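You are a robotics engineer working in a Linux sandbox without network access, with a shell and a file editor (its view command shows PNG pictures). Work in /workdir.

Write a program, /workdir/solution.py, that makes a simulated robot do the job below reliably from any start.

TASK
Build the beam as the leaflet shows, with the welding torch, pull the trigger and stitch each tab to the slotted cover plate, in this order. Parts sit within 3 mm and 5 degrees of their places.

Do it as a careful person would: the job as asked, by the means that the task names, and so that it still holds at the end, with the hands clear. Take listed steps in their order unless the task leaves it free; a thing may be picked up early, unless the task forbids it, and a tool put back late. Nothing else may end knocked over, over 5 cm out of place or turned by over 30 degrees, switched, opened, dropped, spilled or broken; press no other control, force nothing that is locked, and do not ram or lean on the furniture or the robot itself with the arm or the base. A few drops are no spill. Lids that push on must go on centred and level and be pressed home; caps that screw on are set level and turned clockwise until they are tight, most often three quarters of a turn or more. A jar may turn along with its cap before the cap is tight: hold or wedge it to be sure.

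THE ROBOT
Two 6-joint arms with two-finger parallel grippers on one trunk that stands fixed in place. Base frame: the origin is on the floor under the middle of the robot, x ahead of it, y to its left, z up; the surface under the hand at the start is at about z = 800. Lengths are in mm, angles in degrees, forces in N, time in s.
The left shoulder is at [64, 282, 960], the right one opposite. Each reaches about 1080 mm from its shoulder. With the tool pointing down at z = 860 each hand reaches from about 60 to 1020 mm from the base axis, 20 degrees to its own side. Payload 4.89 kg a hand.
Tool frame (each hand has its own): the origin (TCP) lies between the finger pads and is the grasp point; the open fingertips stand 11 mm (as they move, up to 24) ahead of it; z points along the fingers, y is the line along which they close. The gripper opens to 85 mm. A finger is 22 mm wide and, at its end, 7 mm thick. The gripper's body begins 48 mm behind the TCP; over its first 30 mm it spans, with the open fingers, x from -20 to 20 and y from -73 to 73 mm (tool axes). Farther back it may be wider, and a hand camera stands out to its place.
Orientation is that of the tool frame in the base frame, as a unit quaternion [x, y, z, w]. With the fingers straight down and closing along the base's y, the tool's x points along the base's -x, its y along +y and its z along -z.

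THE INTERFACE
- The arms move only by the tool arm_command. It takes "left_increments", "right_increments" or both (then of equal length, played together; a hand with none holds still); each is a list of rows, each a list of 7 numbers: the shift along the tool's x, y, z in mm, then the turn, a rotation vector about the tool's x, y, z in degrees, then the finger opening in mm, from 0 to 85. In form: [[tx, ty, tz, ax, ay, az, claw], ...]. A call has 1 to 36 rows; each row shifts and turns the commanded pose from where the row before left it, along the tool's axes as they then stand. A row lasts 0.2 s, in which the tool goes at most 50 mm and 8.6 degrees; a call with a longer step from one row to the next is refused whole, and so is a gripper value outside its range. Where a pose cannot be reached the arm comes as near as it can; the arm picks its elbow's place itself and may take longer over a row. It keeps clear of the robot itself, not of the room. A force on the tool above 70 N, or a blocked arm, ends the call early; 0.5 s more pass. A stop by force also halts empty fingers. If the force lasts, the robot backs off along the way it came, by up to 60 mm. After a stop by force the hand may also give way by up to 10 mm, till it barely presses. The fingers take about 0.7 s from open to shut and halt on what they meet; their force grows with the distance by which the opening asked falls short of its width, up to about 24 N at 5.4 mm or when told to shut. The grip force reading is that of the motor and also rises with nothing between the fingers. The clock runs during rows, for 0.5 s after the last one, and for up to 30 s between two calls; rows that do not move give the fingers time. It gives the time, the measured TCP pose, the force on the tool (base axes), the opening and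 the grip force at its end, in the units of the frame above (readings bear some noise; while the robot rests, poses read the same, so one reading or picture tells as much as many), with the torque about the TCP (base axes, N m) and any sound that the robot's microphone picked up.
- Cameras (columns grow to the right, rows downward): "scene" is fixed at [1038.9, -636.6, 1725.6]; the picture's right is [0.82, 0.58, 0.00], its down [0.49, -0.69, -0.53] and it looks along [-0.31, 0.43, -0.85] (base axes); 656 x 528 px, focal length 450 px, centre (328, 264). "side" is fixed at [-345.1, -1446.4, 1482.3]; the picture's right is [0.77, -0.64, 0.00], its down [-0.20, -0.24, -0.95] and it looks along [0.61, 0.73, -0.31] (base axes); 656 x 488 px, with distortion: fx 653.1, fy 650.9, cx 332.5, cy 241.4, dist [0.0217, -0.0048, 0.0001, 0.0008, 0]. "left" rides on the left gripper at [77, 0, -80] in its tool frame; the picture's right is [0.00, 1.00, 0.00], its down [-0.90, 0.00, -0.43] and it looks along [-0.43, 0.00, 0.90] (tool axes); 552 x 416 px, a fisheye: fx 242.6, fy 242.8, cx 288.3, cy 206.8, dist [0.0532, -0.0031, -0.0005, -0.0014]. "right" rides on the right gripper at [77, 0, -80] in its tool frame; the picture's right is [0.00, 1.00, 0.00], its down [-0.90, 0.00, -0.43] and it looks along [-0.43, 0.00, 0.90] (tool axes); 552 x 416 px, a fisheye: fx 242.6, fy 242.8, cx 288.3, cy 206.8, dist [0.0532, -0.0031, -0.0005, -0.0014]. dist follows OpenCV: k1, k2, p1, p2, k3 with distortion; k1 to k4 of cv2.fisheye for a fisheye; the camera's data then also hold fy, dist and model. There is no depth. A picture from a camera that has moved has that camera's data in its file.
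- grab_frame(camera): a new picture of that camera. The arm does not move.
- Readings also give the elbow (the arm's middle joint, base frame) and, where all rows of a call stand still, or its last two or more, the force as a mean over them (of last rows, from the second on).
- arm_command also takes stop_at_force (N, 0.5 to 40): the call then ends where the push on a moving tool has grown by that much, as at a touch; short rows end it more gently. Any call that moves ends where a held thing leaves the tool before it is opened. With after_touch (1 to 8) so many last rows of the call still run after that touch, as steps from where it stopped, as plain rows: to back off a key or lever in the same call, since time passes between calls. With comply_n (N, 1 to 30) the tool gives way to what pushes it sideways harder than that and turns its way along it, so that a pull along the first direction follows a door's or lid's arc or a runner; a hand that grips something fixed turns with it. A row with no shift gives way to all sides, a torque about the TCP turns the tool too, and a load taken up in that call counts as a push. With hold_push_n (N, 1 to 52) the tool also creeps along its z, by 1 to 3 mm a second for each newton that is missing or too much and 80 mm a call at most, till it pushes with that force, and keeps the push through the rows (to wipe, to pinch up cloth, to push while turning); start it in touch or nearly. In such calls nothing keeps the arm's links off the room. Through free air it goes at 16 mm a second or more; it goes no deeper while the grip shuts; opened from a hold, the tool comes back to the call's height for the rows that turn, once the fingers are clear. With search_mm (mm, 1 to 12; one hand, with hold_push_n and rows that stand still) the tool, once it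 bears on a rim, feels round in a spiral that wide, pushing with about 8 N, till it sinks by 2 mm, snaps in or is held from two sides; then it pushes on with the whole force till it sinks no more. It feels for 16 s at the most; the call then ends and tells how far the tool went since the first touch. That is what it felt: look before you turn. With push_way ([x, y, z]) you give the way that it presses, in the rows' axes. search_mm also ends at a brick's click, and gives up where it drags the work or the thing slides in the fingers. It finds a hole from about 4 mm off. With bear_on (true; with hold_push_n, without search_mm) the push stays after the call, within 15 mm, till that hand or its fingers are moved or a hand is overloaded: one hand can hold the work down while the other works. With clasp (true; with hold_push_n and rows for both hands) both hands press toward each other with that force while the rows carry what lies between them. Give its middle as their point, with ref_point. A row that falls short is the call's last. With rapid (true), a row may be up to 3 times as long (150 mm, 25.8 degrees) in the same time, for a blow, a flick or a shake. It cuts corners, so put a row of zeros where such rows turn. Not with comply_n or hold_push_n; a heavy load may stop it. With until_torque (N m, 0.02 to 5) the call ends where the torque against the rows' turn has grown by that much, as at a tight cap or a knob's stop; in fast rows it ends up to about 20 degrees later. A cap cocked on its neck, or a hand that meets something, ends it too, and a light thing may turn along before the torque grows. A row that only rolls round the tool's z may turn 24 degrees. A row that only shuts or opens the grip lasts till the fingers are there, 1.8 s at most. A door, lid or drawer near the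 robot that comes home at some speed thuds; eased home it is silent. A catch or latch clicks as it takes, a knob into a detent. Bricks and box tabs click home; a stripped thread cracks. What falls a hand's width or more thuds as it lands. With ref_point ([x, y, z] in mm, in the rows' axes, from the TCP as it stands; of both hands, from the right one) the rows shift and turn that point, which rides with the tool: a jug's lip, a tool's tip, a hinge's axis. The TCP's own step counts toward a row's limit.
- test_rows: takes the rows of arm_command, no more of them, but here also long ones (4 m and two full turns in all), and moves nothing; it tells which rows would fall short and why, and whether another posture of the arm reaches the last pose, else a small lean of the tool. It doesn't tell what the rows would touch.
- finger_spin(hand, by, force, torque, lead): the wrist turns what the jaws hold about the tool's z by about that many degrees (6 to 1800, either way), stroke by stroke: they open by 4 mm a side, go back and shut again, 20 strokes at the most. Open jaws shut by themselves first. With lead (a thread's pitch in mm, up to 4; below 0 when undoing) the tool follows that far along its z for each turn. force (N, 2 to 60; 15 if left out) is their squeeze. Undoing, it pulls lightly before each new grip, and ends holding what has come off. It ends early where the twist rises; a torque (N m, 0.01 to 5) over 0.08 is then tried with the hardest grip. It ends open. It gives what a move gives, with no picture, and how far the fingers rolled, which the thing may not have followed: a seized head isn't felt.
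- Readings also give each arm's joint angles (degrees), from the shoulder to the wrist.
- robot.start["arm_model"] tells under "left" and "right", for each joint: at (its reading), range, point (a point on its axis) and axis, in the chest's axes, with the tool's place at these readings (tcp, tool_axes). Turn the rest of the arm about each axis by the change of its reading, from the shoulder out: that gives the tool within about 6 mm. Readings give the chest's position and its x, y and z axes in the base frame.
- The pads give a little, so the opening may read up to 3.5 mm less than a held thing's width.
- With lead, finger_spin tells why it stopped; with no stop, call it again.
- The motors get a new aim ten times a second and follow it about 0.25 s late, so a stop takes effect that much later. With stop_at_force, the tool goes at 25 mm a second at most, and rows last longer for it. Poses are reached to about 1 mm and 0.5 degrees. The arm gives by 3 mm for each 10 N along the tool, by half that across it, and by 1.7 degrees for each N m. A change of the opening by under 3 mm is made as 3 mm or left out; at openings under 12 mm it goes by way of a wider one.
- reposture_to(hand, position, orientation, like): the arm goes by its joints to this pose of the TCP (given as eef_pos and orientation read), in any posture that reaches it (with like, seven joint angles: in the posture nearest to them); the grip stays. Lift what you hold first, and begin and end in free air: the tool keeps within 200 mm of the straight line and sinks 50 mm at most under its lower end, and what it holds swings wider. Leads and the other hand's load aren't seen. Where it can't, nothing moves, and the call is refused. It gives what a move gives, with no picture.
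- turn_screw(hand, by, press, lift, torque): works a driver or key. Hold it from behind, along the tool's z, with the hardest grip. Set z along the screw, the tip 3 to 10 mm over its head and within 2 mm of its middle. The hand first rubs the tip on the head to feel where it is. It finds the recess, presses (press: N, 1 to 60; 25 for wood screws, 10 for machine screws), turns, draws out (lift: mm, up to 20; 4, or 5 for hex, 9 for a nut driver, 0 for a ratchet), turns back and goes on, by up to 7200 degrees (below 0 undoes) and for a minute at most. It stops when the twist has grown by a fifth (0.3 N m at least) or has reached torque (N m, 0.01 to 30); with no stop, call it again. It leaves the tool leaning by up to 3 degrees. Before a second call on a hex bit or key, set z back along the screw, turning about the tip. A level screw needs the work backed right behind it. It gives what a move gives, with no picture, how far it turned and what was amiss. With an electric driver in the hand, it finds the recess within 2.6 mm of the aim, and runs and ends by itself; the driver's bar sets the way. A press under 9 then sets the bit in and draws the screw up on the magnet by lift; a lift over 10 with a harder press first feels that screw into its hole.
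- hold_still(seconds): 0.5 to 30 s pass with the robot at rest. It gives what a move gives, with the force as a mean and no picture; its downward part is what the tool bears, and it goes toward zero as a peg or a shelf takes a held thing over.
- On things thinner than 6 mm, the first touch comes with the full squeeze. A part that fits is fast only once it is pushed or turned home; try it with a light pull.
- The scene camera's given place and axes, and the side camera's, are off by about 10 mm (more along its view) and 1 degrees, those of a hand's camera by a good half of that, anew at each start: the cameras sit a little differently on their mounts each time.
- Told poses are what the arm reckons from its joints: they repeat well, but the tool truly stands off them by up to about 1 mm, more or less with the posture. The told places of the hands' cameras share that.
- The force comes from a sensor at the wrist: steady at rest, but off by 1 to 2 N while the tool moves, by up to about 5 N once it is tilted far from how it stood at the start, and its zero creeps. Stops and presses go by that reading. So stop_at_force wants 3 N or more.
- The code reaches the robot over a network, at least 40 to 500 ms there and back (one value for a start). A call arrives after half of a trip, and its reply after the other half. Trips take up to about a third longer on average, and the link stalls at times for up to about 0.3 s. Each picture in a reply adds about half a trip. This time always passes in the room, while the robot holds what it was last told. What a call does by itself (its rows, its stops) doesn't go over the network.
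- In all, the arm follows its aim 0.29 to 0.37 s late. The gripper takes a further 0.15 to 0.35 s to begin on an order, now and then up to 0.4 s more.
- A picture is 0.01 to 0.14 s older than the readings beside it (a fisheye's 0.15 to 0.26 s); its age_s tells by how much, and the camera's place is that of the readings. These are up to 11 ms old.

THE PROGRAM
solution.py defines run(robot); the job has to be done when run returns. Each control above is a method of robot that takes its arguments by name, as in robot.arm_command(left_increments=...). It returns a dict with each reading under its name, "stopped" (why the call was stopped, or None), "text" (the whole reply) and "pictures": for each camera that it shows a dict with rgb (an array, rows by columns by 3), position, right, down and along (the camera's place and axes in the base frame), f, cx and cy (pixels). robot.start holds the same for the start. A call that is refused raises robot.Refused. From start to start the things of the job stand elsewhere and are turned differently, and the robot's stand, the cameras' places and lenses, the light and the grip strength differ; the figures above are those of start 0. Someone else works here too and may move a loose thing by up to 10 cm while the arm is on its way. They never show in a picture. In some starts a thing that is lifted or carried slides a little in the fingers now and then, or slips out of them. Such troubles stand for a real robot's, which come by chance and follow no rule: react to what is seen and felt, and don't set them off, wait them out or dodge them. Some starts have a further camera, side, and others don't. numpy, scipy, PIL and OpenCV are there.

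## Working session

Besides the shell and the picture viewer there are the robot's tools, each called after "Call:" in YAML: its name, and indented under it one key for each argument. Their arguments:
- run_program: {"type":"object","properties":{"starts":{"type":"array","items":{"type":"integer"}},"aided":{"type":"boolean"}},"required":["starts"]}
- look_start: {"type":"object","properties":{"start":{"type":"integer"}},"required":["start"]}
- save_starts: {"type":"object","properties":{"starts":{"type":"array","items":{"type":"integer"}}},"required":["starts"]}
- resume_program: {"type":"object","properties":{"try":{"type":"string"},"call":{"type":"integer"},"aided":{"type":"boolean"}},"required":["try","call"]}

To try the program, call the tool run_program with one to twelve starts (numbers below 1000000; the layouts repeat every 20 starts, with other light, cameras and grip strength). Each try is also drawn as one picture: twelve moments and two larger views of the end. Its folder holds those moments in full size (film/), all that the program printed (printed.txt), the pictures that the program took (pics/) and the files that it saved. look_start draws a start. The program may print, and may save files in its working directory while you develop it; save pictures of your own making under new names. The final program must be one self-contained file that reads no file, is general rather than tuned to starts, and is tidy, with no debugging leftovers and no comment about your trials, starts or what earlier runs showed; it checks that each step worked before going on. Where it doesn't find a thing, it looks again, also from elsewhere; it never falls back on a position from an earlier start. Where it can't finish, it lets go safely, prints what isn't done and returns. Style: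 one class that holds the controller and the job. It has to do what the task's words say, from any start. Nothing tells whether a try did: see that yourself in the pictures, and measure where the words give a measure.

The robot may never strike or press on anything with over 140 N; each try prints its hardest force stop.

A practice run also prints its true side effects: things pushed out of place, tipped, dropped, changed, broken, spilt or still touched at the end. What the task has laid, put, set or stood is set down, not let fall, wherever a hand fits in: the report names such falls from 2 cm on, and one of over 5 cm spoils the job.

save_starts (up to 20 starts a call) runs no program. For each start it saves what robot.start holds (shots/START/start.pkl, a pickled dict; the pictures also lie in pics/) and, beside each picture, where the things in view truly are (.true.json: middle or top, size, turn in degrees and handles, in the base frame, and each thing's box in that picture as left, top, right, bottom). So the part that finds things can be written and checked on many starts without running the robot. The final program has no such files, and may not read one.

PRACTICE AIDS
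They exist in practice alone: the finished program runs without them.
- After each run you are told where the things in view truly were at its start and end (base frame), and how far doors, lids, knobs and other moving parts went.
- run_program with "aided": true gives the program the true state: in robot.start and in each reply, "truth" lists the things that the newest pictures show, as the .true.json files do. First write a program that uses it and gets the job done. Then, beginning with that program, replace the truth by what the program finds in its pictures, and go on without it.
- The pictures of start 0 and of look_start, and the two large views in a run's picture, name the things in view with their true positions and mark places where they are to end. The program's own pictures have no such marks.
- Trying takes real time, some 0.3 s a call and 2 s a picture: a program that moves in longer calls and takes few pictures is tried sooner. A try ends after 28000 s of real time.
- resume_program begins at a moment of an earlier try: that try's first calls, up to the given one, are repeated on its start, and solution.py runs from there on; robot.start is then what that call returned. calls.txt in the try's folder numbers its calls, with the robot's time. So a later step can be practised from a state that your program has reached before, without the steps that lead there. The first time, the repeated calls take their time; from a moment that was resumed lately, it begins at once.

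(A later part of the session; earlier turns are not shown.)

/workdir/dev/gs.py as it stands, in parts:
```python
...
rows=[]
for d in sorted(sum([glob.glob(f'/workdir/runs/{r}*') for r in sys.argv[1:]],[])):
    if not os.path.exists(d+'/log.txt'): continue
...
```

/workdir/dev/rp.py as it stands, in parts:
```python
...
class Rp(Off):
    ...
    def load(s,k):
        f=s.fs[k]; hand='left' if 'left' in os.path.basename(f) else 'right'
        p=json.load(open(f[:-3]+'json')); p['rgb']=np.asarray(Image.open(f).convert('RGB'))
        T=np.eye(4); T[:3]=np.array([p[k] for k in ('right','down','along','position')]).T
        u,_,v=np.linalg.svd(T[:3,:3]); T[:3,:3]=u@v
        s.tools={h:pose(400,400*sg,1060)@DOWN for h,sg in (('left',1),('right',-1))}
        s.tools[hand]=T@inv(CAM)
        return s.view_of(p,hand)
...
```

```bash
cd /workdir && cat src/p5_torch.py src/p6_weld.py src/p7_job.py src/p9_run.py dev/dbg.py
```

```text
    # ------------------------------------------------------------------ handling the torch

    @staticmethod
    def torch_at(point, position, yaw, pitch, roll=0.):
        """The torch with this point of it at position, turned left from the base's y, nose down and trigger down."""
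        T = pose(rz=90 + yaw) @ pose(ry=pitch) @ pose(rx=-roll)
        return placed(T, position - T[:3, :3] @ point[:3, 3])

    def watch(self, views, T, pivot, changes, blur):
        """The held torch's pose, which may have moved by such changes about the pivot on it since it was at T."""
        things = [(model, inv(pivot) @ at) for model, at in TORCH]
        G = self.lock_on(views, things, T @ pivot, changes, blur, (4, 4, 4, 4, 4, 4))
        G, share = self.fit(views, things, G, (8, 8, 8, 8, 8, 8), (3, 2, 2))
        self.note('watch', parts_of(inv(T @ pivot) @ G), share)
        if share < .6:
            raise Trouble('the torch is not where the hands should have it')
        return G @ inv(pivot)

    def watch_carried(self, views, T):
        return self.watch(views, T, CARRY_GRIP, spread(x=(6, 6), z=(16, 4), ry=(18, 2), rz=(12, 1)), 2)

    def see_nozzle(self):
        """Measures the nozzle in a new view of the left camera, and returns that view."""
        view = self.picture('left')
        nozzle = [(NOZZLE, inv(NECK) @ TIP)]
        for held, changes in ((self.in_left, spread(x=(4, 4), z=(12, 3), ry=(10, 1.25), rz=(7, 1))),
                              (inv(NECK_GRIP), spread(x=(8, 4), z=(9, 3), ry=(20, 1.25), rz=(8, 1))),
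                              (self.in_left, spread(x=(8, 4), z=(36, 4), ry=(16, 2), rz=(7, 1)))):
            found = self.lock_on([view], nozzle, view.tool @ held @ NECK, changes, 1.2, (4, 2, 4, 0, 4, 4))
            found, share = self.fit([view], nozzle, found, (20, 4, 20, 0, 20, 20), (3, 2, 2, 2))
            self.note('wire', parts_of(inv(view.tool @ inv(NECK_GRIP) @ NECK) @ found), share, 'elev', np.degrees(np.arcsin(-found[2, 0])), self.last['left_force'], self.last['right_force'], self.last['left_torque'][2], self.width('left'), self.width('right'))
            if share > .72:
                self.in_left = inv(view.tool) @ found @ inv(NECK)
                view.screens.append((NOZZLE_SCREEN, found @ inv(NECK) @ TIP))
                return view
        raise Trouble('the nozzle is not where the hands should have it')

    def watch_hanging(self):
        views = [self.see_nozzle(), self.picture('right')]
        views[0].screens.pop()
        T = self.watch(views, views[0].tool @ self.in_left, NECK, spread(rx=(24, 1), ry=(3, 1), rz=(2, .5)), 2.5)
        self.in_left = inv(views[0].tool) @ T
        return T

    def carry(self, T, goal, hands, **options):
        """Takes the torch from the pose T to goal with these hands. Returns goal."""
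        change = goal @ inv(T)
        stopped = self.move({hand: change @ self.aim[hand] for hand in hands}, about=apply(T, TIP[:3, 3]),
                            **{'step': 10, 'turn': 3, **options})
        if min(self.width(hand) for hand in hands) < 10:
            raise Trouble('the torch slipped out of a hand')
        if stopped and 'stop_at_force' not in options:
            raise Trouble(f'the torch could not be carried: {stopped}')
        return goal

    def find_torch(self):
        """Looks for the torch. Once handled it may have fallen onto something, so its lean is measured too."""
        self.find('right', 'torch')
        if self.torch_home is not None:
            views = [self.look_at('right', apply(self.torch, vec(along, 0, 20)), 260, yaw, tilt, 85)
                     for along, yaw, tilt in ((0, 0, 0), (130, 0, -25), (60, 60, 0))]
            things, flat = self.things_of('torch'), pose(*self.torch[:2, 3], TABLE_Z, rz=heading(self.torch))
            shifts = spread(x=(21, 3), y=(21, 3), rz=(6, 2))
            guesses = [self.best_of(views, things, flat @ propped(pitch, roll), shifts, 2)
                       for pitch in range(0, 17, 4) for roll in range(-40, 41, 20)]
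            T, share = max((self.fit(views, things, T, (8,) * 6) for T in guesses), key=lambda fit: fit[1])
            self.note('fallen', parts_of(inv(flat) @ T), share, apply(T @ LYING, (44.5, 22.7, 0)))
            if share > .62:
                self.torch = T

    def take_torch(self):
        """Picks the torch up by its handle with the right hand. Returns its pose."""
        self.find_torch()
        for _ in range(6):
            goal = self.torch @ LYING @ CARRY_GRIP
            if not self.refresh(self.look_from('right', goal @ pose(z=-90), 65), 'torch'):
                self.find_torch()
                continue
            goal = self.torch @ LYING @ CARRY_GRIP
            self.go('right', goal @ pose(z=-35), step=20, rest=1)
            self.settle('right', goal @ pose(z=-35))
            if not self.go('right', self.shifted('right', goal), step=10, stop_at_force=8):
                if self.grip('right', 0) > 28:
                    if self.torch_home is None:
                        self.torch_home = self.torch @ LYING
                    self.in_right = inv(self.aim['right']) @ self.torch @ LYING
                    self.rise('right', goal[2, 3] + 20, step=4)
                    if self.width('right') > 28:
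                        self.rise('right', goal[2, 3] + 90, step=7)
                    if self.width('right') > 28:
                        return self.aim['right'] @ self.in_right
            self.note('torch missed', self.width('right'), self.last['stopped'])
            self.grip('right', 65)
            self.rise('right', CARRY_Z)
        raise Trouble('the torch could not be picked up')

    def hand_over(self, T):
        """Takes the torch's neck in the left hand too, and lowers its handle to where it can hang."""
        for along in range(-170, 90, 10):
            stage = self.torch_at(HERE, apply(self.jig, vec(along, -135, 115)), 12, -3)
            hanging = self.torch_at(NECK, [*apply(stage, NECK[:3, 3])[:2], 935], 12, -17)
            if self.overreach('left', hanging @ NECK_GRIP) < -8:
                break
        T = self.carry(T, stage, ['right'], rest=3)
        views = [self.picture('right')]
        T = self.watch_carried(views, T)
        self.go('left', self.reachable('left', pose(z=60) @ T @ NECK_GRIP @ pose(20, 70, -70)), 55, step=45)
        for offset in (pose(20, 70, -70), pose(0, 0, -60)):
            views.append(self.look_from('left', T @ NECK_GRIP @ offset))
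            T = self.watch_carried(views, T)
        self.go('left', self.shifted('left', T @ NECK_GRIP), step=12, rest=1, stop_at_force=8)
        if not 10 < self.grip('left', 0) < 20:
            raise Trouble('the neck of the torch was missed')
        self.in_left = inv(NECK_GRIP)
        self.carry(T, hanging, HANDS, rest=2)

    def regrip(self, grip):
        """Moves the right hand to this grip while the torch hangs from the left one. Returns the torch's pose."""
        self.grip('right', 85)
        T = self.watch_hanging()
        here = inv(T) @ self.measured('right')
        self.go('right', T @ placed(grip, (here[0, 3], grip[1, 3], max(here[2, 3], grip[2, 3]))), step=10, turn=5)
        self.go('right', T @ grip, step=10, turn=5, rest=2)
        T = self.watch_hanging()
        self.settle('right', T @ grip)
        self.in_right = inv(grip)
        if self.grip('right', 0) < 28:
            raise Trouble('the handle of the torch was missed')
        self.note('regrip', self.width('right'), self.last['right_finger_force'], self.last['right_force'])
        return T

    def hand_back(self):
        """Takes the hanging torch's weight in the right hand and frees the left one. Returns the torch's pose."""
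        if self.width('left') < 10:
            raise Trouble('the torch slipped out of the left hand')
        T = self.regrip(CARRY_GRIP)
        T = self.carry(T, self.torch_at(NECK, apply(T, NECK[:3, 3]), heading(T) - 90, -3), HANDS, rest=2)
        self.grip('left', 55)
        self.go('left', self.aim['left'] @ pose(z=apply(self.in_left, NECK[:3, 3])[2] - 65), step=15)
        views = [self.look_from('left', self.aim['left'] @ pose(20, 70, -10)), self.picture('right')]
        self.park('left')
        return self.watch_carried(views, T)

    def lay_down(self, T):
        """Sets the torch down where it lay, and takes the right hand away."""
        self.set_down('right', self.torch_home @ inv(T) @ self.aim['right'])
        self.torch = self.torch_home @ inv(LYING)

    def torch_is_back(self):
        """Whether the torch is seen lying where it was taken from."""
        self.find('right', 'torch')
        off = parts_of(inv(self.torch_home) @ self.torch @ LYING)
        self.note('back', off)
        return np.linalg.norm(off[:3]) < 20 and abs(off[5]) < 6

    # ------------------------------------------------------------------ welding

    def tip(self):
        """Where the wire's tip is, in the jig's frame."""
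        return apply(inv(self.jig) @ self.measured('left') @ self.in_left, TIP[:3, 3])

    def guide(self, points):
        """Leads the wire's tip with both hands through these points of the jig's frame, a row for each."""
        shifts = (np.array(points, float) - self.tip()) @ self.jig[:3, :3].T
        stopped = self.send({hand: [pose(*shift) @ self.aim[hand] for shift in shifts] for hand in HANDS})
        if stopped:
            raise Trouble(f'the torch could not be guided: {stopped}')

    def tip_to(self, *point):
        count = int(np.linalg.norm(point - self.tip()) / 8) + 1
        self.guide([*np.linspace(self.tip(), point, count + 1)[1:], point, point, point])

    def see_work(self):
        """Measures the nozzle and the cover plate in one view, and returns that view."""
        view = self.see_nozzle()
        T, share = self.track(view, [(COVER, self.parts[-1].place)], self.jig, False, self.beads())
        self.note('work', parts_of(inv(self.jig) @ T)[[0, 1, 5]], share)
        if share < .55:
            raise Trouble('the beam is not where it was')
        self.jig = T
        self.note('tip', self.tip())
        slide = parts_of(inv(NECK) @ NECK_GRIP @ self.in_left @ NECK)
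        if abs(slide[2]) > 14 or abs(slide[4]) > 18:
            raise Trouble('the neck of the torch slides in the fingers')
        if self.width('right') < 37:
            raise Trouble('the trigger is no longer pulled')
        return view

    def beads(self):
        return [(BEAD, self.jig @ pose(x)) for x in self.struck]

    def hover(self, x):
        """Brings the wire over the near end of the tab at x, steep enough to touch first."""
        spot = vec(x, STRIKE, COVER_TOP + 10)
        for _ in range(5):
            self.tip_to(*spot)
            T = self.see_work().tool @ self.in_left
            wire = T @ TIP
            lack = WIRE_SLOPE + np.degrees(np.arcsin(wire[2, 0]))
            if lack > 3:
                self.note('steepen', lack)
                turned = pose(0, 0, 0, *lack * unit(np.cross(vec(0, 0, 1), wire[:3, 0])))
                self.carry(T, pose(*wire[:3, 3]) @ turned @ pose(*-wire[:3, 3]) @ T, HANDS, turn=1.5)
            elif np.linalg.norm(spot - self.tip()) < 2.5:
                return
        raise Trouble('the wire does not stay over its tab')

    def gap_shades(self, x):
        """Draws the torch back to look at the tab at x.

        Returns, for each millimetre of it, the shade of the darkest 2 mm across the slot as a share of the plate's.
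        """
        across, along = np.meshgrid(np.arange(-12, 12.1, .5), np.arange(-8, 8.1))
        slot = np.abs(across[0]) <= 2.5
        for back in (24, 30, 36):
            self.tip_to(x - 2, STRIKE + back, COVER_TOP + 18)
            view = self.see_work()
            points = apply(self.jig, np.stack([x + across, along, np.full(along.shape, COVER_TOP)], -1))
            self.note('in sight', self.in_sight(view, points[:, slot].reshape(-1, 3)).mean())
            if self.in_sight(view, points[:, slot].reshape(-1, 3)).all():
                shade = self.sample(view.rgb, self.project(view, points)).mean(2)
                seam = np.sort(shade[:, slot], axis=1) / np.median(shade[np.abs(across) >= 8])
                self.note('covered', x, x in self.struck, np.sort(seam[:, :4].mean(1))[[0, 2, 8, -1]], np.sort(seam.max(1))[[0, 2, 8, -1]])
                return np.where(seam[:, -1] > .8, seam[:, :4].mean(1), 0)
        raise Trouble('a tab does not come into sight')

    def stitch(self, x):
        """Strikes the arc with a touch and draws the wire along over the tab at x, till a bead hides its dark gap."""
        start, end, up = vec(x, STRIKE, COVER_TOP), vec(x, FINISH, COVER_TOP), vec(0, 0, 1)
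        depths = [1.5, 1.5, 3., 3.]
        shades = self.gap_shades(x)
        open_gap = self.struck.setdefault(x, np.median(shades))
        while np.sum(shades < open_gap + .17) > 2:
            if not depths:
                raise Trouble('the torch lays no bead')
            depth = depths.pop(0)
            seam = np.linspace(start, end, 26) + (3.5 - depth) * up
            self.hover(x)
            self.guide([start + 6 * up, start + 3 * up, start, start - depth * up, start - depth * up, *seam[1:],
                        seam[-1], end + 8 * up, end + 16 * up])
            self.last = self.robot.hold_still(seconds=3)
            shades = self.gap_shades(x)
        self.open_tabs.remove(x)

    def stitch_tabs(self):
        """Pulls the trigger, stands the torch up over the beam, stitches the open tabs and lets it hang again."""
        T = self.regrip(TRIGGER_GRIP)
        untwisted = self.aim['left'] @ inv(NECK_GRIP)
        T = self.carry(T, pose(*apply(T, NECK[:3, 3]) - apply(untwisted, NECK[:3, 3])) @ untwisted, ['right'])
        held, path = inv(self.aim['left']) @ T, [T]
        first, hanging = apply(T, TIP[:3, 3]), vec(heading(T) - 90, -np.degrees(np.arcsin(T[2, 0])), 0)
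        try:
            for stage in (.25, .5, .75, 1):
                tip = first + stage * (apply(self.jig, vec(75, 0, COVER_TOP + 38)) - first)
                goal = self.torch_at(TIP, tip, *(hanging + stage * (WELDING - hanging)))
                path.append(self.carry(path[-1], goal, HANDS, rest=3))
                view = self.see_nozzle()
                if stage == .5 and not self.refresh(view, 'jig', self.beads()):
                    if not self.spot(view, 'jig'):
                        raise Trouble('the beam was not found')
            self.see_work()
            for x in list(self.open_tabs):
                self.stitch(x)
        finally:
            self.swing_back(held, path[:-1])

    def swing_back(self, held, path):
        """Takes the torch, held so in the left hand, back along this path to where it hangs."""
        if self.width('left') < 10:
            raise Trouble('the torch slipped out of the left hand')
        if self.width('right') < 28:
            self.grip('right', 85)
            self.go('right', self.aim['right'] @ pose(z=-70), step=15)
        T = self.aim['left'] @ held
        for goal in [pose(z=20) @ T, *path[::-1]]:
            T = self.carry(T, goal, HANDS)

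    def weld(self):
        """Stitches the tabs and puts the torch back; after a mishap the torch is set down and taken anew."""
        self.park('left')
        for _ in range(5):
            try:
                T = self.take_torch()
                if self.open_tabs:
                    self.hand_over(T)
                    try:
                        self.stitch_tabs()
                    except Trouble as trouble:
                        print(f'Stitching was broken off: {trouble}.')
                    T = self.hand_back()
                self.lay_down(T)
            except Trouble as trouble:
                print(f'The torch is set down: {trouble}.')
                self.let_go()
            if not self.open_tabs and self.torch_is_back():
                self.torch_home = None
                return
        raise Trouble('the torch could not be worked')

    # ------------------------------------------------------------------ the job

    def set_down(self, hand, goal):
        """Takes the hand over the goal, lowers it till what it holds bears on something, and lets go."""
        self.rise(hand, goal[2, 3] + 90, step=10)
        self.go(hand, placed(goal, [*goal[:2, 3], self.aim[hand][2, 3]]), step=10, turn=3)
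        self.go(hand, pose(z=55) @ goal, step=10, rest=3)
        self.go(hand, pose(z=-6) @ goal, step=4, stop_at_force=8)
        self.note('set down', parts_of(inv(goal) @ self.measured(hand)), self.last[hand + '_force'])
        self.grip(hand, min(85, self.width(hand) + 30))
        self.go(hand, self.aim[hand] @ pose(z=-50), step=10)

    def let_go(self):
        """Sets down whatever is still held, a part in its holder and the torch on the table, and parks the hands."""
        holders = [hand for hand in HANDS if self.opening[hand] == 0 and self.width(hand) > 2]
        for hand in HANDS:
            if hand not in holders[:1]:
                self.grip(hand, 85 if hand == 'right' else 55)
                if self.aim[hand][2, 3] < 1050:
                    self.go(hand, self.aim[hand] @ pose(z=-60), step=15)
                self.park(hand)
        for hand in holders[:1]:
            goals = [self.over(self.board @ part.home, part.grip) for part in self.parts if part.state == 'loose']
            if not goals and hand == 'right':
                goals = [self.torch_home @ inv(self.in_right)]
            goals = goals or [pose(-y / 8, y) @ self.torch_home @ NECK_GRIP for y in range(0, 400, 20)]
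            goal = min(goals, key=lambda goal: max(0, self.overreach(hand, pose(z=100) @ goal)))
            self.set_down(hand, self.reachable(hand, goal))
            self.park(hand)

    def work(self):
        """Does the job, or else lets go safely and prints what is not done."""
        try:
            self.build()
            self.weld()
            self.park('right')
            print('The beam is built, each tab is stitched and the torch is back in its place.')
        except (Trouble, self.robot.Refused) as trouble:
            missing = [part.name for part in self.parts if part.state != 'placed']
            undone = [f'still to be fitted: {", ".join(missing)}'] if missing else []
            undone += [f'tabs still to be stitched: {len(self.open_tabs)}'] if self.open_tabs else []
            undone += ['the torch may not be back in its place'] if self.torch_home is not None else []
            print(f'Stopped because {trouble}; {"; ".join(undone)}.')
            try:
                self.let_go()
            except (Trouble, self.robot.Refused) as trouble:
                print(f'The hands could not be cleared: {trouble}.')


def run(robot):
    BeamJob(robot).work()


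import pickle, traceback
np.set_printoptions(suppress=True, precision=2, linewidth=200)
class Dbg(BeamJob):
    count = 0; log = None
    def __init__(s, robot):
        if 'arm_model' not in robot.start: robot.start['arm_model'] = pickle.load(open('/workdir/shots/0/start.pkl', 'rb'))['arm_model']
        BeamJob.__init__(s, robot)
    def note(s, *a):
        a = [round(float(x), 2) if isinstance(x, (float, np.floating)) else x for x in a]
        with open('log.txt', 'a') as f: print(f"{s.last['time_s']:.0f}s", *a, file=f)
    def picture(s, hand):
        reply = s.robot.grab_frame(camera=hand); raw = reply['pictures'][hand]; s.truth = {t['name']: t for t in reply.get('truth') or []}
        v = s.view_of(raw, hand); s.count += 1
        d = dict(pic=raw, last={k: x for k, x in s.last.items() if k != 'pictures'}, hand=hand, mount=dict(s.mount), jig=s.jig, board=s.board, truth=s.truth, more=dict(torch=s.torch, T=getattr(s, 'T', None), in_left=s.in_left), states=[p.state for p in s.parts], by=[f.name for f in traceback.extract_stack()][-5:-1])
        pickle.dump(d, open(f'v{s.count:03d}.pkl', 'wb')); s.note('pic', s.count, hand, *d['by'][1:])
        return v
    def move(s, goals, *a, **k):
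        st = BeamJob.move(s, goals, *a, **k)
        heard = [l for l in s.last['text'].split('\n') if l.startswith('heard') or 'reach' in l or 'leant' in l]
        if (st and 'on the row' not in st) or heard: s.note('MOVE', st, heard, [f.name for f in traceback.extract_stack()][-5:-1])
        return st
    def watch(s, views, T, *a):
        T = BeamJob.watch(s, views, T, *a); s.T = T; s.check(T); return T
    def check(s, T):
        a, b, n = T[:3, :3].T
        o = ['   ypr', vec(heading(T) - 90, -np.degrees(np.arcsin(a[2])), np.degrees(np.arctan2(-b[2], n[2]))), 'H', T[:3, 3], 'tip', apply(T, TIP[:3, 3])]
        if getattr(s, 'checking', 0) and 'truth' in s.last:
            tr = {t['name']: t for c in ('scene', 'left') for t in s.robot.grab_frame(camera=c)['truth']}
            for name, p in (('torch trigger', (44.5, 22.7 - tr.get('torch trigger', {}).get('now', 0), 0)), ('gas nozzle', apply(TIP, (-31.5, 0, 0)))):
                if name in tr: o += [name[-7:], (vec(*tr[name]['centre']) - apply(T, p)) @ T[:3, :3], tr[name].get('now', '')]
        s.note(*o)
    def restore(s, path):
        d = pickle.load(open(path, 'rb'))
        for p, st in zip(s.parts, d.pop('states')): p.state = st
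        d.pop('count', 0); s.__dict__.update(d)
    def keep(s, name):
        s.note('KEEP', name); pickle.dump({k: v for k, v in s.__dict__.items() if k not in ('robot', 'last', 'parts', 'truth')} | {'states': [p.state for p in s.parts]}, open(name + '.pkl', 'wb'))
    def survey(s):
        s.park('right'); s.rise('left', 1000)
        for x in (-50, 50): s.look_at('left', apply(s.jig, vec(x, 0, 57)), 130, 0, 0, 85)
        a = s.aim['left']
        s.go('left', placed(pose(rz=25) @ pose(ry=-75) @ DOWN, s.jig[:3, 3] + (-60, 400, 260)), step=30, rest=2); s.picture('left')
        s.go('left', a, step=30)
    def see_work(s):
        v = BeamJob.see_work(s); s.note('  lag', *[(s.aim[h] - s.measured(h))[:3, 3] for h in HANDS])
        if 'torch trigger' in s.truth or 'welding torch' in s.truth: s.note('  truth', *[(k, s.truth[k]['centre']) for k in ('welding torch', 'gas nozzle') if k in s.truth], 'noz err', vec(*s.truth['gas nozzle']['centre']) - apply(v.tool @ s.in_left @ TIP, (-31.5, 0, 0)) if 'gas nozzle' in s.truth else '')
        return v
    def see_nozzle(s):
        v = BeamJob.see_nozzle(s)
        if getattr(s, 'both', 0) and s.width('right') < 60:
            r = s.picture('right'); w = SimpleNamespace(**vars(v)); w.screens = v.screens[:-1]
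            things = [(m, inv(NECK) @ at) for m, at in TORCH[::2]]; G0 = v.tool @ s.in_left @ NECK
            G = s.ranked([r], things, G0, spread(rx=(30, 1), ry=(2, 1), rz=(1, .5)), 2.5)[0]
            G, sh = s.fit([w, r], things, G, (8,) * 6, (5, 4, 3, 2, 2)); T = G @ inv(NECK); s.in_left = inv(v.tool) @ T
            a, b, n = T[:3, :3].T
            s.note('   BOTH ypr', vec(heading(T) - 90, -np.degrees(np.arcsin(a[2])), np.degrees(np.arctan2(-b[2], n[2]))), sh, 'in right', parts_of(TRIGGER_GRIP @ inv(r.tool) @ T))
        return v
```

```bash
cd /workdir && for s in 102 103 105; do echo "== $s"; grep -n -A60 "DROP" runs/096_start$s/log.txt | grep -v " pic " | tail -32 | cut -c1-260; done
```

```text
== 102
47:130s DROP rail 0.34
51-146s search [588.6 116.9] 0.92 [584.08  95.28 822.35  72.36  -2.63  -1.5 ]
56-186s   closer [584.02  95.38 822.21  71.87  -2.55  -1.5 ] 0.91
57-186s crowding [42, 55] 0
58-210s touch [  0.1   -0.4  -10.26  -0.21   0.22   0.42] [0.7, 1.2, 2.4]
59-217s SHORT {'left': (array([ 586.15,   71.99,  947.69,   15.69, -179.31,    0.  ]), array([605.8 ,  74.8 , 959.4 , 175.92, -22.52,   1.95]), [19.4, 22.4, 0.0, 90.9, 115.1, 87.6, -175.2])}
60-224s SHORT {'left': (array([ 399.98,  400.02, 1060.01,   -0.  , -180.  ,    0.  ]), array([ 603.8 ,   77.3 , 1019.4 ,  175.92,  -22.52,    1.95]), [19.3, 19.3, 0.0, 85.9, 107.1, 87.6, -175.4])}
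== 103
26:91s DROP rail 0.03
30-107s search [613.8 196.7] 0.84 [614.11 193.85 810.78  28.69  -0.29  -1.35]
35-149s   closer [614.2  193.91 810.69  28.72  -0.26  -1.32] 0.84
36-149s crowding [0] 0
37-170s grasp 4.0 [-0.7, -0.5, 1.3]
39-177s in hand [ 0.    0.04  0.   -0.   -0.    0.09] 0.87
40-177s refresh jig [-0.26 -0.11 -0.03] 0.9
42-180s in hand [ 0.    0.02  0.   -0.   -0.    0.03] 0.76
43-180s refresh jig [ 0.21  0.21 -0.02] 0.91
44-189s insert (0, 0) 0.7 [-0.61 -0.   -0.73 -0.03  0.07 -0.14] [-0.9, -0.3, -1.3]
46-195s refresh jig [ 0.07 -0.09  0.05] 0.89
47-195s seated [-0.31 -0.11  1.    0.18  0.1   0.04] 0.83
49-199s refresh board [ 0.05 -0.43 -0.  ] 0.9
50-199s locate rail [-0.09  0.37  0.02 -0.03  0.   -0.13] 0.9
51-199s crowding [0] 0
52-213s grasp 4.0 [-0.1, -1.4, 0.2]
53:216s DROP rail 0.2
57-233s search [603.9 169.5] 0.92 [610.47 232.22 811.68  60.5   -0.2   -0.03]
62-275s   closer [610.48 232.15 811.57  60.39  -0.13  -0.06] 0.91
63-275s crowding [88, 88] 0
64-291s MOVE stopped in row 3 (left hand): the force on the tool passed its limit at 74 N (the readings are from after the stop); the commanded pose is now the measured one [] ['build', 'fit_part', 'turn_up', 'go']
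65-293s MOVE stopped in row 4 (left hand): the force on the tool passed its limit at 70 N (the readings are from after the stop); the commanded pose is now the measured one [] ['turn_up', 'pick', 'grasp', 'go']
66-294s MOVE stopped in row 4 (left hand): the force on the tool passed its limit at 70 N (the readings are from after the stop); the commanded pose is now the measured one [] ['pick', 'grasp', 'settle', 'go']
67-296s touch [ -29.34   -0.22 -102.15   -1.94   11.13  -58.02] [0.6, -0.9, 0.4]
71-311s search [605.7 242.2] 0.89 [610.39 231.84 811.38  -0.16 -89.51 156.09]
76-353s   closer [610.38 232.02 811.81  -0.09 -90.31 155.57] 0.91
77-353s crowding [96, 96] 1
78-368s SHORT {'left': (array([585.47, 246.55, 945.61, 165.27,  -0.2 ,  -0.03]), array([585.6 , 246.1 , 945.9 , 164.85,  10.32,  -1.83]), [-2.4, 11.1, 0.0, 108.8, 119.0, 75.1, -175.4])}
79-371s SHORT {'left': (array([585.42, 226.21, 868.23, 165.28,  -0.2 ,  -0.03]), array([585.6 , 239.9 , 929.3 , 165.05,   8.84,  -1.17]), [-1.6, 12.5, 0.0, 110.0, 122.0, 75.4, -175.6])}
80-378s SHORT {'left': (array([585.74, 255.17, 987.32, 165.05,   8.84,  -1.33]), array([585.9 , 247.9 , 972.6 , 165.57,   9.86,  -1.5 ]), [-2.3, 9.3, 0.0, 106.5, 115.1, 75.8, -175.6])}
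== 105
40:127s DROP rail 0.55
44-143s search [687.3 -15.5] 0.92 [691.74 -40.01 811.59  83.71  -0.95  -0.79]
49-184s   closer [691.76 -39.9  811.69  83.77  -0.96  -0.77] 0.91
50-184s crowding [109, 77] 0
51-208s touch [  0.23  -0.42 -23.97   0.    -0.18  -0.07] [0.0, -0.6, 1.4]
52-215s SHORT {'left': (array([643.86, -63.25, 947.68, -15.68, 179.31,   0.  ]), array([ 662.2 ,  -60.8 ,  958.1 , -175.73,   37.37,   -0.36]), [28.7, 40.4, 0.0, 61.9, 102.5, 90.4, -175.2])}
53-221s SHORT {'left': (array([ 400.  ,  399.99, 1060.05,   -0.  , -180.  ,   -0.  ]), array([ 661.1 ,  -59.8 , 1018.8 , -175.76,   37.2 ,   -0.36]), [28.7, 38.7, 0.0, 55.8, 94.8, 90.4, -175.2])}
```

```bash
cd /workdir && ls runs/096_start103 | head -50; ls runs/096_start103/film; cat dev/sheet.py dev/off.py dev/rp9.py dev/r112.py; for s in 100 101 104; do echo "== $s"; grep -v " pic " runs/096_start$s/log.txt | tail -42 | cut -c1-200; done
```

```text
calls.txt
film
film.png
log.txt
pics
printed.txt
solution.py
v001.pkl
v002.pkl
v003.pkl
v004.pkl
v005.pkl
v006.pkl
v007.pkl
v008.pkl
v009.pkl
v010.pkl
v011.pkl
v012.pkl
v013.pkl
v014.pkl
v015.pkl
v016.pkl
v017.pkl
v018.pkl
v019.pkl
v020.pkl
v021.pkl
v022.pkl
v023.pkl
v024.pkl
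v025.pkl
v026.pkl
v027.pkl
v028.pkl
v029.pkl
v030.pkl
v031.pkl
v032.pkl
v033.pkl
v034.pkl
v035.pkl
v036.pkl
v037.pkl
v038.pkl
v039.pkl
v040.pkl
00_0s.png
01_26s.png
02_40s.png
03_62s.png
04_85s.png
05_104s.png
06_149s.png
07_177s.png
08_210s.png
09_287s.png
10_343s.png
11_387s.png
# contact sheet of a run's hand pictures: python sheet.py DIR first last
import sys,glob,os,cv2,numpy as np
d=sys.argv[1]
fs=[f for f in sorted(glob.glob(d+'/pics/*.png'),key=lambda f:int(os.path.basename(f).split('_')[0])) if not os.path.basename(f).startswith('000')]
a,b=int(sys.argv[2]),int(sys.argv[3])
tiles=[]
for k,f in list(enumerate(fs))[a:b]:
    im=cv2.resize(cv2.imread(f),(207,156),interpolation=cv2.INTER_AREA)
    cv2.putText(im,f'{k} {os.path.basename(f)[:-4]}',(3,12),0,.42,(0,255,255),1)
    tiles.append(im)
while len(tiles)%8: tiles.append(np.zeros_like(tiles[0]))
cv2.imwrite('/workdir/pics/a.png',np.vstack([np.hstack(tiles[i:i+8]) for i in range(0,len(tiles),8)]))
import sys, glob, pickle, itertools, time
sys.path.insert(0,'/workdir/dev')
from PIL import Image
from vis import grid, load
_src=''.join(open(f).read() for f in sorted(glob.glob('/workdir/src/p*.py')))
exec(_src)
np.set_printoptions(suppress=True,precision=2,linewidth=200)
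class Off(BeamJob):
    def __init__(s):
        s.mount={h:np.eye(4) for h in HANDS}; s.mount[None]=np.eye(4)
    def measured(s,h):
        T=np.eye(4); T[:3,:3]=Rotation.from_quat(s.last[h+'_orientation']).as_matrix(); T[:3,3]=s.last[h+'_eef_pos']; return T
    def width(s,h): return s.last[h+'_grip_width']
    def old(s,run,name,hand):
        d=load(run,name); s.last=d['last']; v=s.view_of(d['pic'],hand); v.raw=d['pic']['rgb']; v.truth=d['reply'].get('truth'); return v
    def draw(s,v,things,T,scale=2,screens=(),crop=None,gam=.75,im=None,col=None):
        if im is None: im=cv2.resize((255*np.clip(v.rgb*.85,0,1)**gam).astype(np.uint8),None,fx=scale,fy=scale,interpolation=cv2.INTER_CUBIC)
        p,w=s.outline(v,things,T,screens)
        if len(p):
            q,n=s.across(v,p,w,T); o,g=s.nearest_edges(v,q,n,2)
            for a,oo,gg in zip(q,o,g):
                cv2.circle(im,tuple(np.round((a+.5)*scale-.5).astype(int)),1,col or ((0,255,0) if abs(oo)<1 and gg>.037 else (255,0,0)),-1)
        if crop=='auto':
            lo=np.maximum(q.min(0)-15,0)*scale; hi=(q.max(0)+15)*scale; im=im[int(lo[1]):int(hi[1]),int(lo[0]):int(hi[0])]
        elif crop: im=im[crop[1]*scale:crop[3]*scale,crop[0]*scale:crop[2]*scale]
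        return im
def gridof(*axes): return list(itertools.product(*axes))
I4=np.eye(4)
def V(run,n,j=None):
    d=pickle.load(open(glob.glob(f'/workdir/runs/{run}*')[0]+f'/v{n:03d}.pkl','rb'))
    j=j or Off()
    j.last=d['last']; j.mount=dict(d['mount']); j.jig=d['jig']; j.board=d['board']
    j.parts=parts()
    for p,st in zip(j.parts,d['states']): p.state=st
    for k,x in d.get('more',{}).items(): setattr(j,k,x)
    j.note=lambda *a: print(*a)
    v=j.view_of(d['pic'],d['hand']); v.raw=d['pic']['rgb']; v.by=d['by']
    return j,v
class _R:
    def __init__(s): s.start=pickle.load(open('/workdir/shots/0/start.pkl','rb'))
def parts(): return BeamJob(_R()).parts
from vis import ruled
def rect(j,v,T,ur,vr,s=5,z=0,step=10,gam=.7):
    U,W=np.meshgrid(np.arange(ur[0],ur[1],1/s),np.arange(vr[0],vr[1],1/s))
    q=j.project(v,apply(T,np.stack([U,W,0*U+z],-1))).astype(np.float32)
    im=(255*np.clip(cv2.remap(v.rgb,q[...,0],q[...,1],cv2.INTER_CUBIC)*.85,0,1)**gam).astype(np.uint8)
    im=ruled(im,ur,vr,s,step)
    return im
exec(open('/workdir/dev/sset.py').read().split("if 'sset'")[0])
def show(T): return f"{apply(T,[0,0,22.5]).round(0)} h{heading(T):.0f} s{np.degrees(np.arcsin(T[2,0])):.0f} t{np.degrees(np.arctan2(T[2,1],T[2,2])):.0f}"
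def get(i):
    if i<0:
        j=Rp('runs/093_start112'); j.mount,j.jig,j.board=pickle.load(open('/workdir/dev/s112.pkl','rb'))
        for p in j.parts[:5]: p.state='placed'
        j.parts[5].state='loose'
        ks={-1:((36,37,38),(39,40,41,42)),-2:((47,48,49),(54,55,56,57))}[i]
        return j,j.parts[5],[j.load(k) for k in ks[0]],[j.load(k) for k in ks[1]],j.load(35).tool[:2,3] if i==-1 else j.board[:2,3]
    c=C[i]; views=[V(c['d'],n)[1] for n in c['views']]; closer=[V(c['d'],n)[1] for n in c['closer'][-1][0]] if c['closer'] else []
    j=V(c['d'],c['views'][0])[0]; j.note=lambda *a:None
    return j,[p for p in j.parts if p.state=='loose'][0],views,closer,c['spot']
C=cases()
if 'rp9' in sys.argv[0]:
  for spec in sys.argv[1:]:
    i,slope=map(int,spec.split(':')) if ':' in spec else (int(spec),0)
    j,part,views,closer,spot=get(i)
    guesses=[j.board@part.home,*j.loose_poses(views,part,spot,slope)]
    fits=[j.fit_loose(views,part,T,True) for T in guesses]; T0,s0=max(fits,key=lambda f:f[1]); t0=time.process_time()
    R=sorted((j.refit_loose(views,part,T) for T in distinct([f[::-1] for f in fits],4)),key=lambda f:-f[1]); t=time.process_time()-t0
    T,s=R[0]; o=''
    if closer: T2,s2=j.refit_loose(views+closer,part,T); o=f'| closer {show(T2)} {s2:.2f}'
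    print(spec,part.name[:4],f'old {show(T0)} {s0:.2f} | new {show(T)} {s:.2f} (2nd {R[1][1]:.2f})',o,'%.0fs'%t,flush=True)
def run(robot):
    j = Dbg(robot)
    j.mount, j.jig, j.board = pickle.load(open('/workdir/dev/s112.pkl', 'rb'))
    for p in j.parts[:5]: p.state = 'placed'
    j.locate = lambda hand, part, once=[1], old=j.locate: (once.pop() and None) if once else old(hand, part)
    def build():
        j.release('left', 4)
        for part in j.parts[5:]: j.fit_part(part)
    j.build = build
    j.work()
    j.survey()
== 100
653s refresh board [-0.48 -0.14  0.01] 0.71
653s locate rib [ 0.98 -0.55  0.01  0.03  0.01 -0.2 ] 0.28
666s search [601.4  85.5] 0.85 [636.66  86.17 809.37   7.42   7.54  89.63]
707s   closer [636.47  86.23 809.46   7.66   7.99  89.55] 0.86
707s crowding [0] 0
727s grasp 3.9 [1.5, 0.4, 0.5]
730s DROP rib 0.99
748s search [ 634.3 -209.2] 0.8 [ 634.32 -213.25  811.88   -0.12    0.15   -0.51]
789s   closer [ 634.42 -213.01  812.22   -0.23    0.06   -0.41] 0.85
798s refresh board [-0.19  0.06  0.01] 0.83
798s locate rib [ 0.1   0.05  0.01  0.02  0.02 -0.06] 0.87
798s crowding [0] 0
811s grasp 3.9 [-0.7, -0.2, 0.3]
814s DROP rib 0.73
831s search [648.6 -95.7] 0.9 [633.07 -79.34 813.21  24.09  18.75  71.71]
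872s   closer [633.11 -79.29 813.22  24.2   18.69  71.72] 0.88
882s crowding [2] 0
894s touch [ 0.07  0.66 -8.31 -0.06 -0.32  0.19] [0.9, 0.9, -1.0]
910s search [658.2 -86.5] 0.86 [632.86 -79.17 813.61  23.84  18.26  71.89]
952s   closer [632.97 -79.2  813.44  23.81  18.14  71.94] 0.87
952s crowding [3] 1
969s touch [-0.38 -0.6  -9.78 -0.11  0.03 -0.36] [0.7, 0.3, -0.5]
980s SYNC right [ 0.54  0.71  1.72 -0.04  0.45 -0.13] [ 0.52  0.8   1.62 -0.04  0.45 -0.25]
986s search [657.8 -86.3] 0.86 [632.72 -79.23 813.29  23.45  18.23  71.94]
1028s   closer [632.77 -79.2  813.38  23.58  18.02  71.98] 0.86
1028s crowding [4] 2
1045s touch [-0.09 -0.02 -8.46 -0.27  0.23 -0.32] [0.4, 0.5, 0.0]
1061s search [657.2 -86.3] 0.86 [632.14 -79.18 813.4   23.12  17.82  72.22]
1103s   closer [632.24 -79.13 813.42  23.11  17.77  72.2 ] 0.87
1103s crowding [6] 3
1121s touch [ 0.41  1.54 -5.83  0.01  0.07 -0.04] [1.3, -0.2, -0.3]
1130s grasp 14.3 [8.2, 1.8, -1.2]
1146s search [657.  -85.5] 0.77 [632.62 -79.55 813.09  16.77  13.    73.93]
1188s   closer [632.64 -79.52 813.12  16.65  13.03  73.89] 0.8
1197s crowding [16] 3
1210s touch [ 0.48  0.26 -4.31 -0.16  0.08 -0.01] [0.2, 0.9, -0.1]
1218s grasp 12.9 [7.2, 0.6, -0.3]
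1229s SYNC left [-0.24  0.54  1.94 -0.12  0.1  -0.13] [-0.24  0.54  1.84 -0.12  0.1  -0.13]
1235s search [649.2 -84.4] 0.83 [632.63 -78.9  812.69  13.04  10.18  74.83]
1277s   closer [632.7  -78.9  812.72  12.78  10.28  74.77] 0.82
1277s crowding [15] 3
1302s grasp 14.0 [4.6, 0.7, 0.5]
== 101
756s search [642.   93.3] 0.53 [744.88 163.2  840.07 -39.55 -26.27  84.09]
756s search [642.   93.3] 0.51 [743.12 142.39 842.87 -52.3  -19.8   76.3 ]
756s search [642.   93.3] 0.55 [604.99  79.72 834.06  49.98  94.6   95.66]
756s search [642.   93.3] 0.5 [715.32 142.46 871.08 -63.78  -7.32  65.85]
756s search [642.   93.3] 0.48 [740.98  66.33 849.06  -7.34 -57.48  97.2 ]
756s search [642.   93.3] 0.58 [734.62  45.16 857.34 -79.45  25.59  48.23]
756s search [642.   93.3] 0.5 [628.64 187.74 831.99  11.53 -35.26  93.1 ]
756s search [572.  163.3] 0.62 [633.6  242.84 839.56  17.18   2.62   0.3 ]
799s   closer [634.13 242.8  839.41  17.12   1.66   0.19] 0.53
799s search [712.  163.3] 0.66 [666.   254.69 812.99  22.02  -1.1   -0.06]
846s   closer [665.33 254.97 812.17  21.91  -0.16   0.16] 0.57
846s search [572.   23.3] 0.71 [563.22 -60.32 824.39  -0.38   1.32  89.83]
893s   closer [566.48 -60.99 815.76   1.3   -5.76  90.03] 0.52
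893s search [712.   23.3] 0.63 [788.78 -49.92 805.77  17.49  23.84 133.48]
940s   closer [789.37 -49.99 805.75  17.8   23.42 133.82] 0.41
954s search [615.07 185.3 ] 0.6 [631.29 256.96 828.21  -6.17   4.87  -0.14]
954s search [615.07 185.3 ] 0.59 [591.52 262.39 827.58   1.18   7.57   0.09]
954s search [615.07 185.3 ] 0.59 [605.94 256.9  828.08  -6.21  -5.02   0.2 ]
954s search [615.07 185.3 ] 0.6 [574.13 256.91 828.22  -6.3    5.15  -0.24]
954s search [615.07 185.3 ] 0.58 [632.7  256.93 828.79  -6.32  -7.41   0.3 ]
954s search [615.07 185.3 ] 0.57 [690.87 170.06 882.73  85.36  33.61 -29.4 ]
954s search [615.07 185.3 ] 0.6 [640.93 258.01 838.17  60.     8.57 167.62]
954s search [545.07 255.3 ] 0.59 [607.   256.97 830.44  -6.56  -1.11   0.01]
954s search [685.07 255.3 ] 0.6 [631.29 256.96 828.21  -6.17   4.87  -0.14]
954s search [545.07 115.3 ] 0.5 [596.48 120.04 813.15  12.57  53.26 162.71]
954s search [685.07 115.3 ] 0.8 [766.43  29.99 827.16 -37.94 -32.92  85.62]
997s   closer [771.07  25.34 825.43 -33.8  -28.04  86.97] 0.51
1013s search [584.76 -84.74] 0.64 [ 584.76 -115.31  849.42   -0.08 -120.19  133.37]
1048s SYNC left [ 0.74  1.15 -1.22 -0.05  0.11 -0.35] [ 0.6   1.14 -1.22 -0.05  0.11 -0.3 ]
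1058s   closer [ 584.8  -112.92  849.4    -0.26 -119.24  134.34] 0.55
1058s search [584.76 -84.74] 0.63 [ 584.68 -115.5   849.13    0.59  120.2  -133.63]
1105s   closer [ 584.7  -114.56  847.64   -0.12 -113.83  138.85] 0.55
1105s search [584.76 -84.74] 0.62 [ 584.63 -112.42  850.17   86.55   -0.39    1.03]
1105s search [584.76 -84.74] 0.45 [ 692.25 -125.12  877.42  -54.59  -32.1    93.67]
1105s search [584.76 -84.74] 0.41 [683.14 -96.58 881.83  -3.06 -69.33  99.52]
1105s search [584.76 -84.74] 0.43 [ 668.   -103.63  883.4    73.49   33.35  -23.81]
1105s search [584.76 -84.74] 0.57 [ 649.09 -173.92  876.69   71.25   54.38  133.93]
1105s search [514.76 -14.74] 0.58 [588.82  46.92 832.39  11.96  12.02   2.34]
1105s search [654.76 -14.74] 0.57 [757.88  33.69 825.64 -44.18 -34.89  83.03]
1105s search [ 514.76 -154.74] 0.5 [ 531.26 -225.38  830.43   20.52   22.34   91.94]
1105s search [ 654.76 -154.74] 0.86 [ 731.24 -243.98  850.87  -58.51  -12.13   15.21]
1152s   closer [ 733.51 -247.1   855.89  -68.43  -14.98   15.32] 0.28
== 104
899s search [738.7  83.2] 0.57 [830.66 177.07 849.78  12.24 -71.47  97.82]
899s search [668.7 153.2] 0.59 [743.87 232.33 816.43 -13.35 -26.31  89.72]
899s search [808.7 153.2] 0.67 [891.38 141.37 841.47   9.83   1.56 170.41]
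945s   closer [894.33 137.69 843.09   4.6    8.18 169.73] 0.42
945s search [668.7  13.2] 0.83 [668.3  -52.84 833.97   1.54 -13.7   90.31]
991s   closer [667.83 -51.   827.42  11.58 -20.33  89.79] 0.53
991s search [808.7  13.2] 0.88 [840.85 -46.34 807.83  12.16   1.69 129.66]
1038s   closer [840.42 -46.13 808.87  10.71  -8.05 128.34] 0.45
1052s search [715.64 234.52] 0.63 [741.58 311.7  818.91   0.31   0.48  -0.21]
1095s   closer [742.66 311.67 818.85  -7.13  -0.36  -0.08] 0.53
1095s search [715.64 234.52] 0.72 [809.19 211.69 865.59 -16.12 -13.46  89.2 ]
1141s   closer [809.25 212.88 865.62 -26.17 -26.07  87.31] 0.26
1141s search [715.64 234.52] 0.63 [809.98 194.65 864.41 -33.72 -39.24  85.13]
1187s   closer [810.7  193.87 863.86 -38.71 -33.97  82.68] 0.3
1187s search [715.64 234.52] 0.6 [ 681.02  311.82  825.16   11.35    1.15 -179.61]
1187s search [715.64 234.52] 0.57 [749.34 311.82 826.83   0.76 -12.07   0.01]
1187s search [715.64 234.52] 0.53 [798.58 190.5  877.92 -78.28  25.73  46.45]
1187s search [715.64 234.52] 0.57 [694.16 306.21 825.33  -7.15 -19.11   0.76]
1187s search [645.64 304.52] 0.62 [689.94 302.5  829.3  -12.66  -0.67  -0.09]
1187s search [785.64 304.52] 0.63 [741.58 311.7  818.91   0.31   0.48  -0.21]
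1233s   closer [742.93 311.68 819.55  -7.38  -0.5    0.13] 0.52
1233s search [645.64 164.52] 0.68 [702.64  95.53 819.56   8.75  68.79 163.53]
1279s   closer [702.49 104.61 807.73  13.34  39.05 169.49] 0.45
1279s search [785.64 164.52] 0.97 [867.76  88.75 812.67 -28.33 -13.83  85.1 ]
1326s   closer [870.33  88.69 807.22 -29.21 -14.89  84.7 ] 0.55
1339s search [685.12 -35.54] 0.66 [ 685.27  -63.    849.98    0.13 -115.17  137.98]
1382s   closer [ 685.27  -62.78  850.19    0.19 -115.26  138.17] 0.55
1382s search [685.12 -35.54] 0.4 [733.17 -89.85 870.63  12.05 133.55 -95.85]
1382s search [685.12 -35.54] 0.66 [685.28 -63.08 849.81  79.72  -0.13   0.18]
1428s   closer [685.35 -62.77 850.5   80.05  -0.63   0.57] 0.56
1428s search [685.12 -35.54] 0.49 [ 738.14 -122.21  855.35  -33.83   19.17  159.12]
1428s search [685.12 -35.54] 1.0 [ 742.71 -119.97  872.56   52.84   45.72  122.12]
1474s   closer [ 741.6  -125.53  875.14   49.19   57.46  125.59] 0.12
1474s search [685.12 -35.54] 0.44 [ 761.69 -118.33  854.66  -41.58   37.32  159.81]
1474s search [685.12 -35.54] 1.0 [ 745.38 -108.93  862.36   38.91  -39.7   121.29]
1520s   closer [ 744.2  -109.8   862.84   34.37  -45.35  117.  ] 0.16
1520s search [615.12  34.46] 0.54 [656.94 102.34 814.64  13.75  -1.4   -0.99]
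1520s search [755.12  34.46] 0.77 [830.21 -28.65 837.59 -12.9   -7.68 124.27]
1567s   closer [830.17 -28.18 834.59 -15.49  -5.79 124.11] 0.46
1567s search [ 615.12 -105.54] 0.55 [ 667.4  -155.98  825.36  -13.73  -17.11   93.75]
1567s search [ 755.12 -105.54] 0.84 [ 766.48 -184.49  813.22  -20.54  -37.73   90.42]
1613s   closer [ 769.07 -190.16  811.59  -23.64  -36.45   88.56] 0.26
```

```bash
cd /workdir && cat > dev/q.py <<'E'
# python dev/q.py out run:n run:n ...  -> contact sheet of logged views
import sys,glob,pickle,cv2,numpy as np
t=[]
for spec in sys.argv[1:]:
    r,n=spec.split(':'); d=pickle.load(open(glob.glob(f'/workdir/runs/{r}*')[0]+f'/v{int(n):03d}.pkl','rb'))
    im=np.ascontiguousarray(np.asarray(d['pic']['rgb'])[...,::-1]); cv2.putText(im,spec,(3,14),0,.5,(0,255,255),1); t.append(im)
k=3 if len(t)>4 else 2
while len(t)%k: t.append(0*t[0])
cv2.imwrite('/workdir/pics/a.png',np.vstack([np.hstack(t[i:i+k]) for i in range(0,len(t),k)]))
E
for s in 100 101 102 103 104 105; do echo "== $s"; grep -A9 DROP runs/096_start$s/log.txt | tail -10 | cut -c1-120; done
```

```text
== 100
814s DROP rib 0.73
825s pic 75 left search look_at look_from
828s pic 76 left search look_at look_from
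831s pic 77 left search look_at look_from
831s search [648.6 -95.7] 0.9 [633.07 -79.34 813.21  24.09  18.75  71.71]
863s pic 78 left search look_at look_from
866s pic 79 left search look_at look_from
870s pic 80 left search look_at look_from
872s pic 81 left search look_at look_from
872s   closer [633.11 -79.29 813.22  24.2   18.69  71.72] 0.88
== 101
737s DROP rib 0.48
748s pic 64 left search look_at look_from
752s pic 65 left search look_at look_from
756s pic 66 left search look_at look_from
756s search [642.   93.3] 0.53 [744.88 163.2  840.07 -39.55 -26.27  84.09]
756s search [642.   93.3] 0.51 [743.12 142.39 842.87 -52.3  -19.8   76.3 ]
756s search [642.   93.3] 0.55 [604.99  79.72 834.06  49.98  94.6   95.66]
756s search [642.   93.3] 0.5 [715.32 142.46 871.08 -63.78  -7.32  65.85]
756s search [642.   93.3] 0.48 [740.98  66.33 849.06  -7.34 -57.48  97.2 ]
756s search [642.   93.3] 0.58 [734.62  45.16 857.34 -79.45  25.59  48.23]
== 102
130s DROP rail 0.34
140s pic 20 left search look_at look_from
143s pic 21 left search look_at look_from
146s pic 22 left search look_at look_from
146s search [588.6 116.9] 0.92 [584.08  95.28 822.35  72.36  -2.63  -1.5 ]
178s pic 23 left search look_at look_from
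181s pic 24 left search look_at look_from
184s pic 25 left search look_at look_from
186s pic 26 left search look_at look_from
186s   closer [584.02  95.38 822.21  71.87  -2.55  -1.5 ] 0.91
== 103
216s DROP rail 0.2
226s pic 27 left search look_at look_from
230s pic 28 left search look_at look_from
233s pic 29 left search look_at look_from
233s search [603.9 169.5] 0.92 [610.47 232.22 811.68  60.5   -0.2   -0.03]
265s pic 30 left search look_at look_from
268s pic 31 left search look_at look_from
272s pic 32 left search look_at look_from
275s pic 33 left search look_at look_from
275s   closer [610.48 232.15 811.57  60.39  -0.13  -0.06] 0.91
== 104
633s DROP rib 0.69
645s pic 50 left search look_at look_from
648s pic 51 left search look_at look_from
652s pic 52 left search look_at look_from
652s search [703.3  67.3] 0.76 [713.1   86.47 802.18 -43.39   0.23  -0.06]
684s pic 53 left search look_at look_from
688s pic 54 left search look_at look_from
691s pic 55 left search look_at look_from
694s pic 56 left search look_at look_from
694s   closer [713.06  86.56 802.2  -43.09   0.02  -0.12] 0.77
== 105
127s DROP rail 0.55
137s pic 20 left search look_at look_from
140s pic 21 left search look_at look_from
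143s pic 22 left search look_at look_from
143s search [687.3 -15.5] 0.92 [691.74 -40.01 811.59  83.71  -0.95  -0.79]
175s pic 23 left search look_at look_from
178s pic 24 left search look_at look_from
181s pic 25 left search look_at look_from
184s pic 26 left search look_at look_from
184s   closer [691.76 -39.9  811.69  83.77  -0.96  -0.77] 0.91
```

```bash
cd /workdir && python dev/q.py 096_start100:79 096_start101:65 096_start102:24 096_start103:31 096_start104:54 096_start105:24; grep -A40 "633s DROP" runs/096_start104/log.txt | grep -v " pic " | cut -c1-150 | head -20
```

```text
633s DROP rib 0.69
652s search [703.3  67.3] 0.76 [713.1   86.47 802.18 -43.39   0.23  -0.06]
694s   closer [713.06  86.56 802.2  -43.09   0.02  -0.12] 0.77
694s crowding [7, 173, 122] 0
712s touch [ -5.76   1.68 -50.36  -2.39   0.6    0.75] [0.4, -1.1, 2.0]
724s SYNC left [ 0.18  3.21 11.53 -0.21 -1.51  0.79] [ 0.06  3.29 11.43 -0.21 -1.51  0.91]
731s search [714.7  60.2] 0.8 [713.02  86.71 802.32 -43.16   0.28  -0.14]
774s   closer [713.02  86.65 802.45 -43.09   0.16  -0.09] 0.79
774s crowding [3, 180, 120] 1
795s touch [ -0.4    1.06 -25.6    0.22  -0.19   0.01] [0.1, 0.9, -0.4]
810s search [738.7  83.2] 0.46 [840.53  61.35 837.86 -28.24 -40.63  88.16]
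810s search [738.7  83.2] 0.49 [835.75 138.73 843.14 -36.08 -25.39  82.65]
810s search [738.7  83.2] 0.67 [812.98  -0.82 860.46   4.2  -20.97  56.24]
853s   closer [814.99   4.22 864.     3.06 -32.75  55.08] 0.22
853s search [738.7  83.2] 0.5 [815.35 158.85 871.28 -39.51 -20.45  75.74]
853s search [738.7  83.2] 0.88 [804.41  15.31 865.89  34.93 -34.24 118.79]
```

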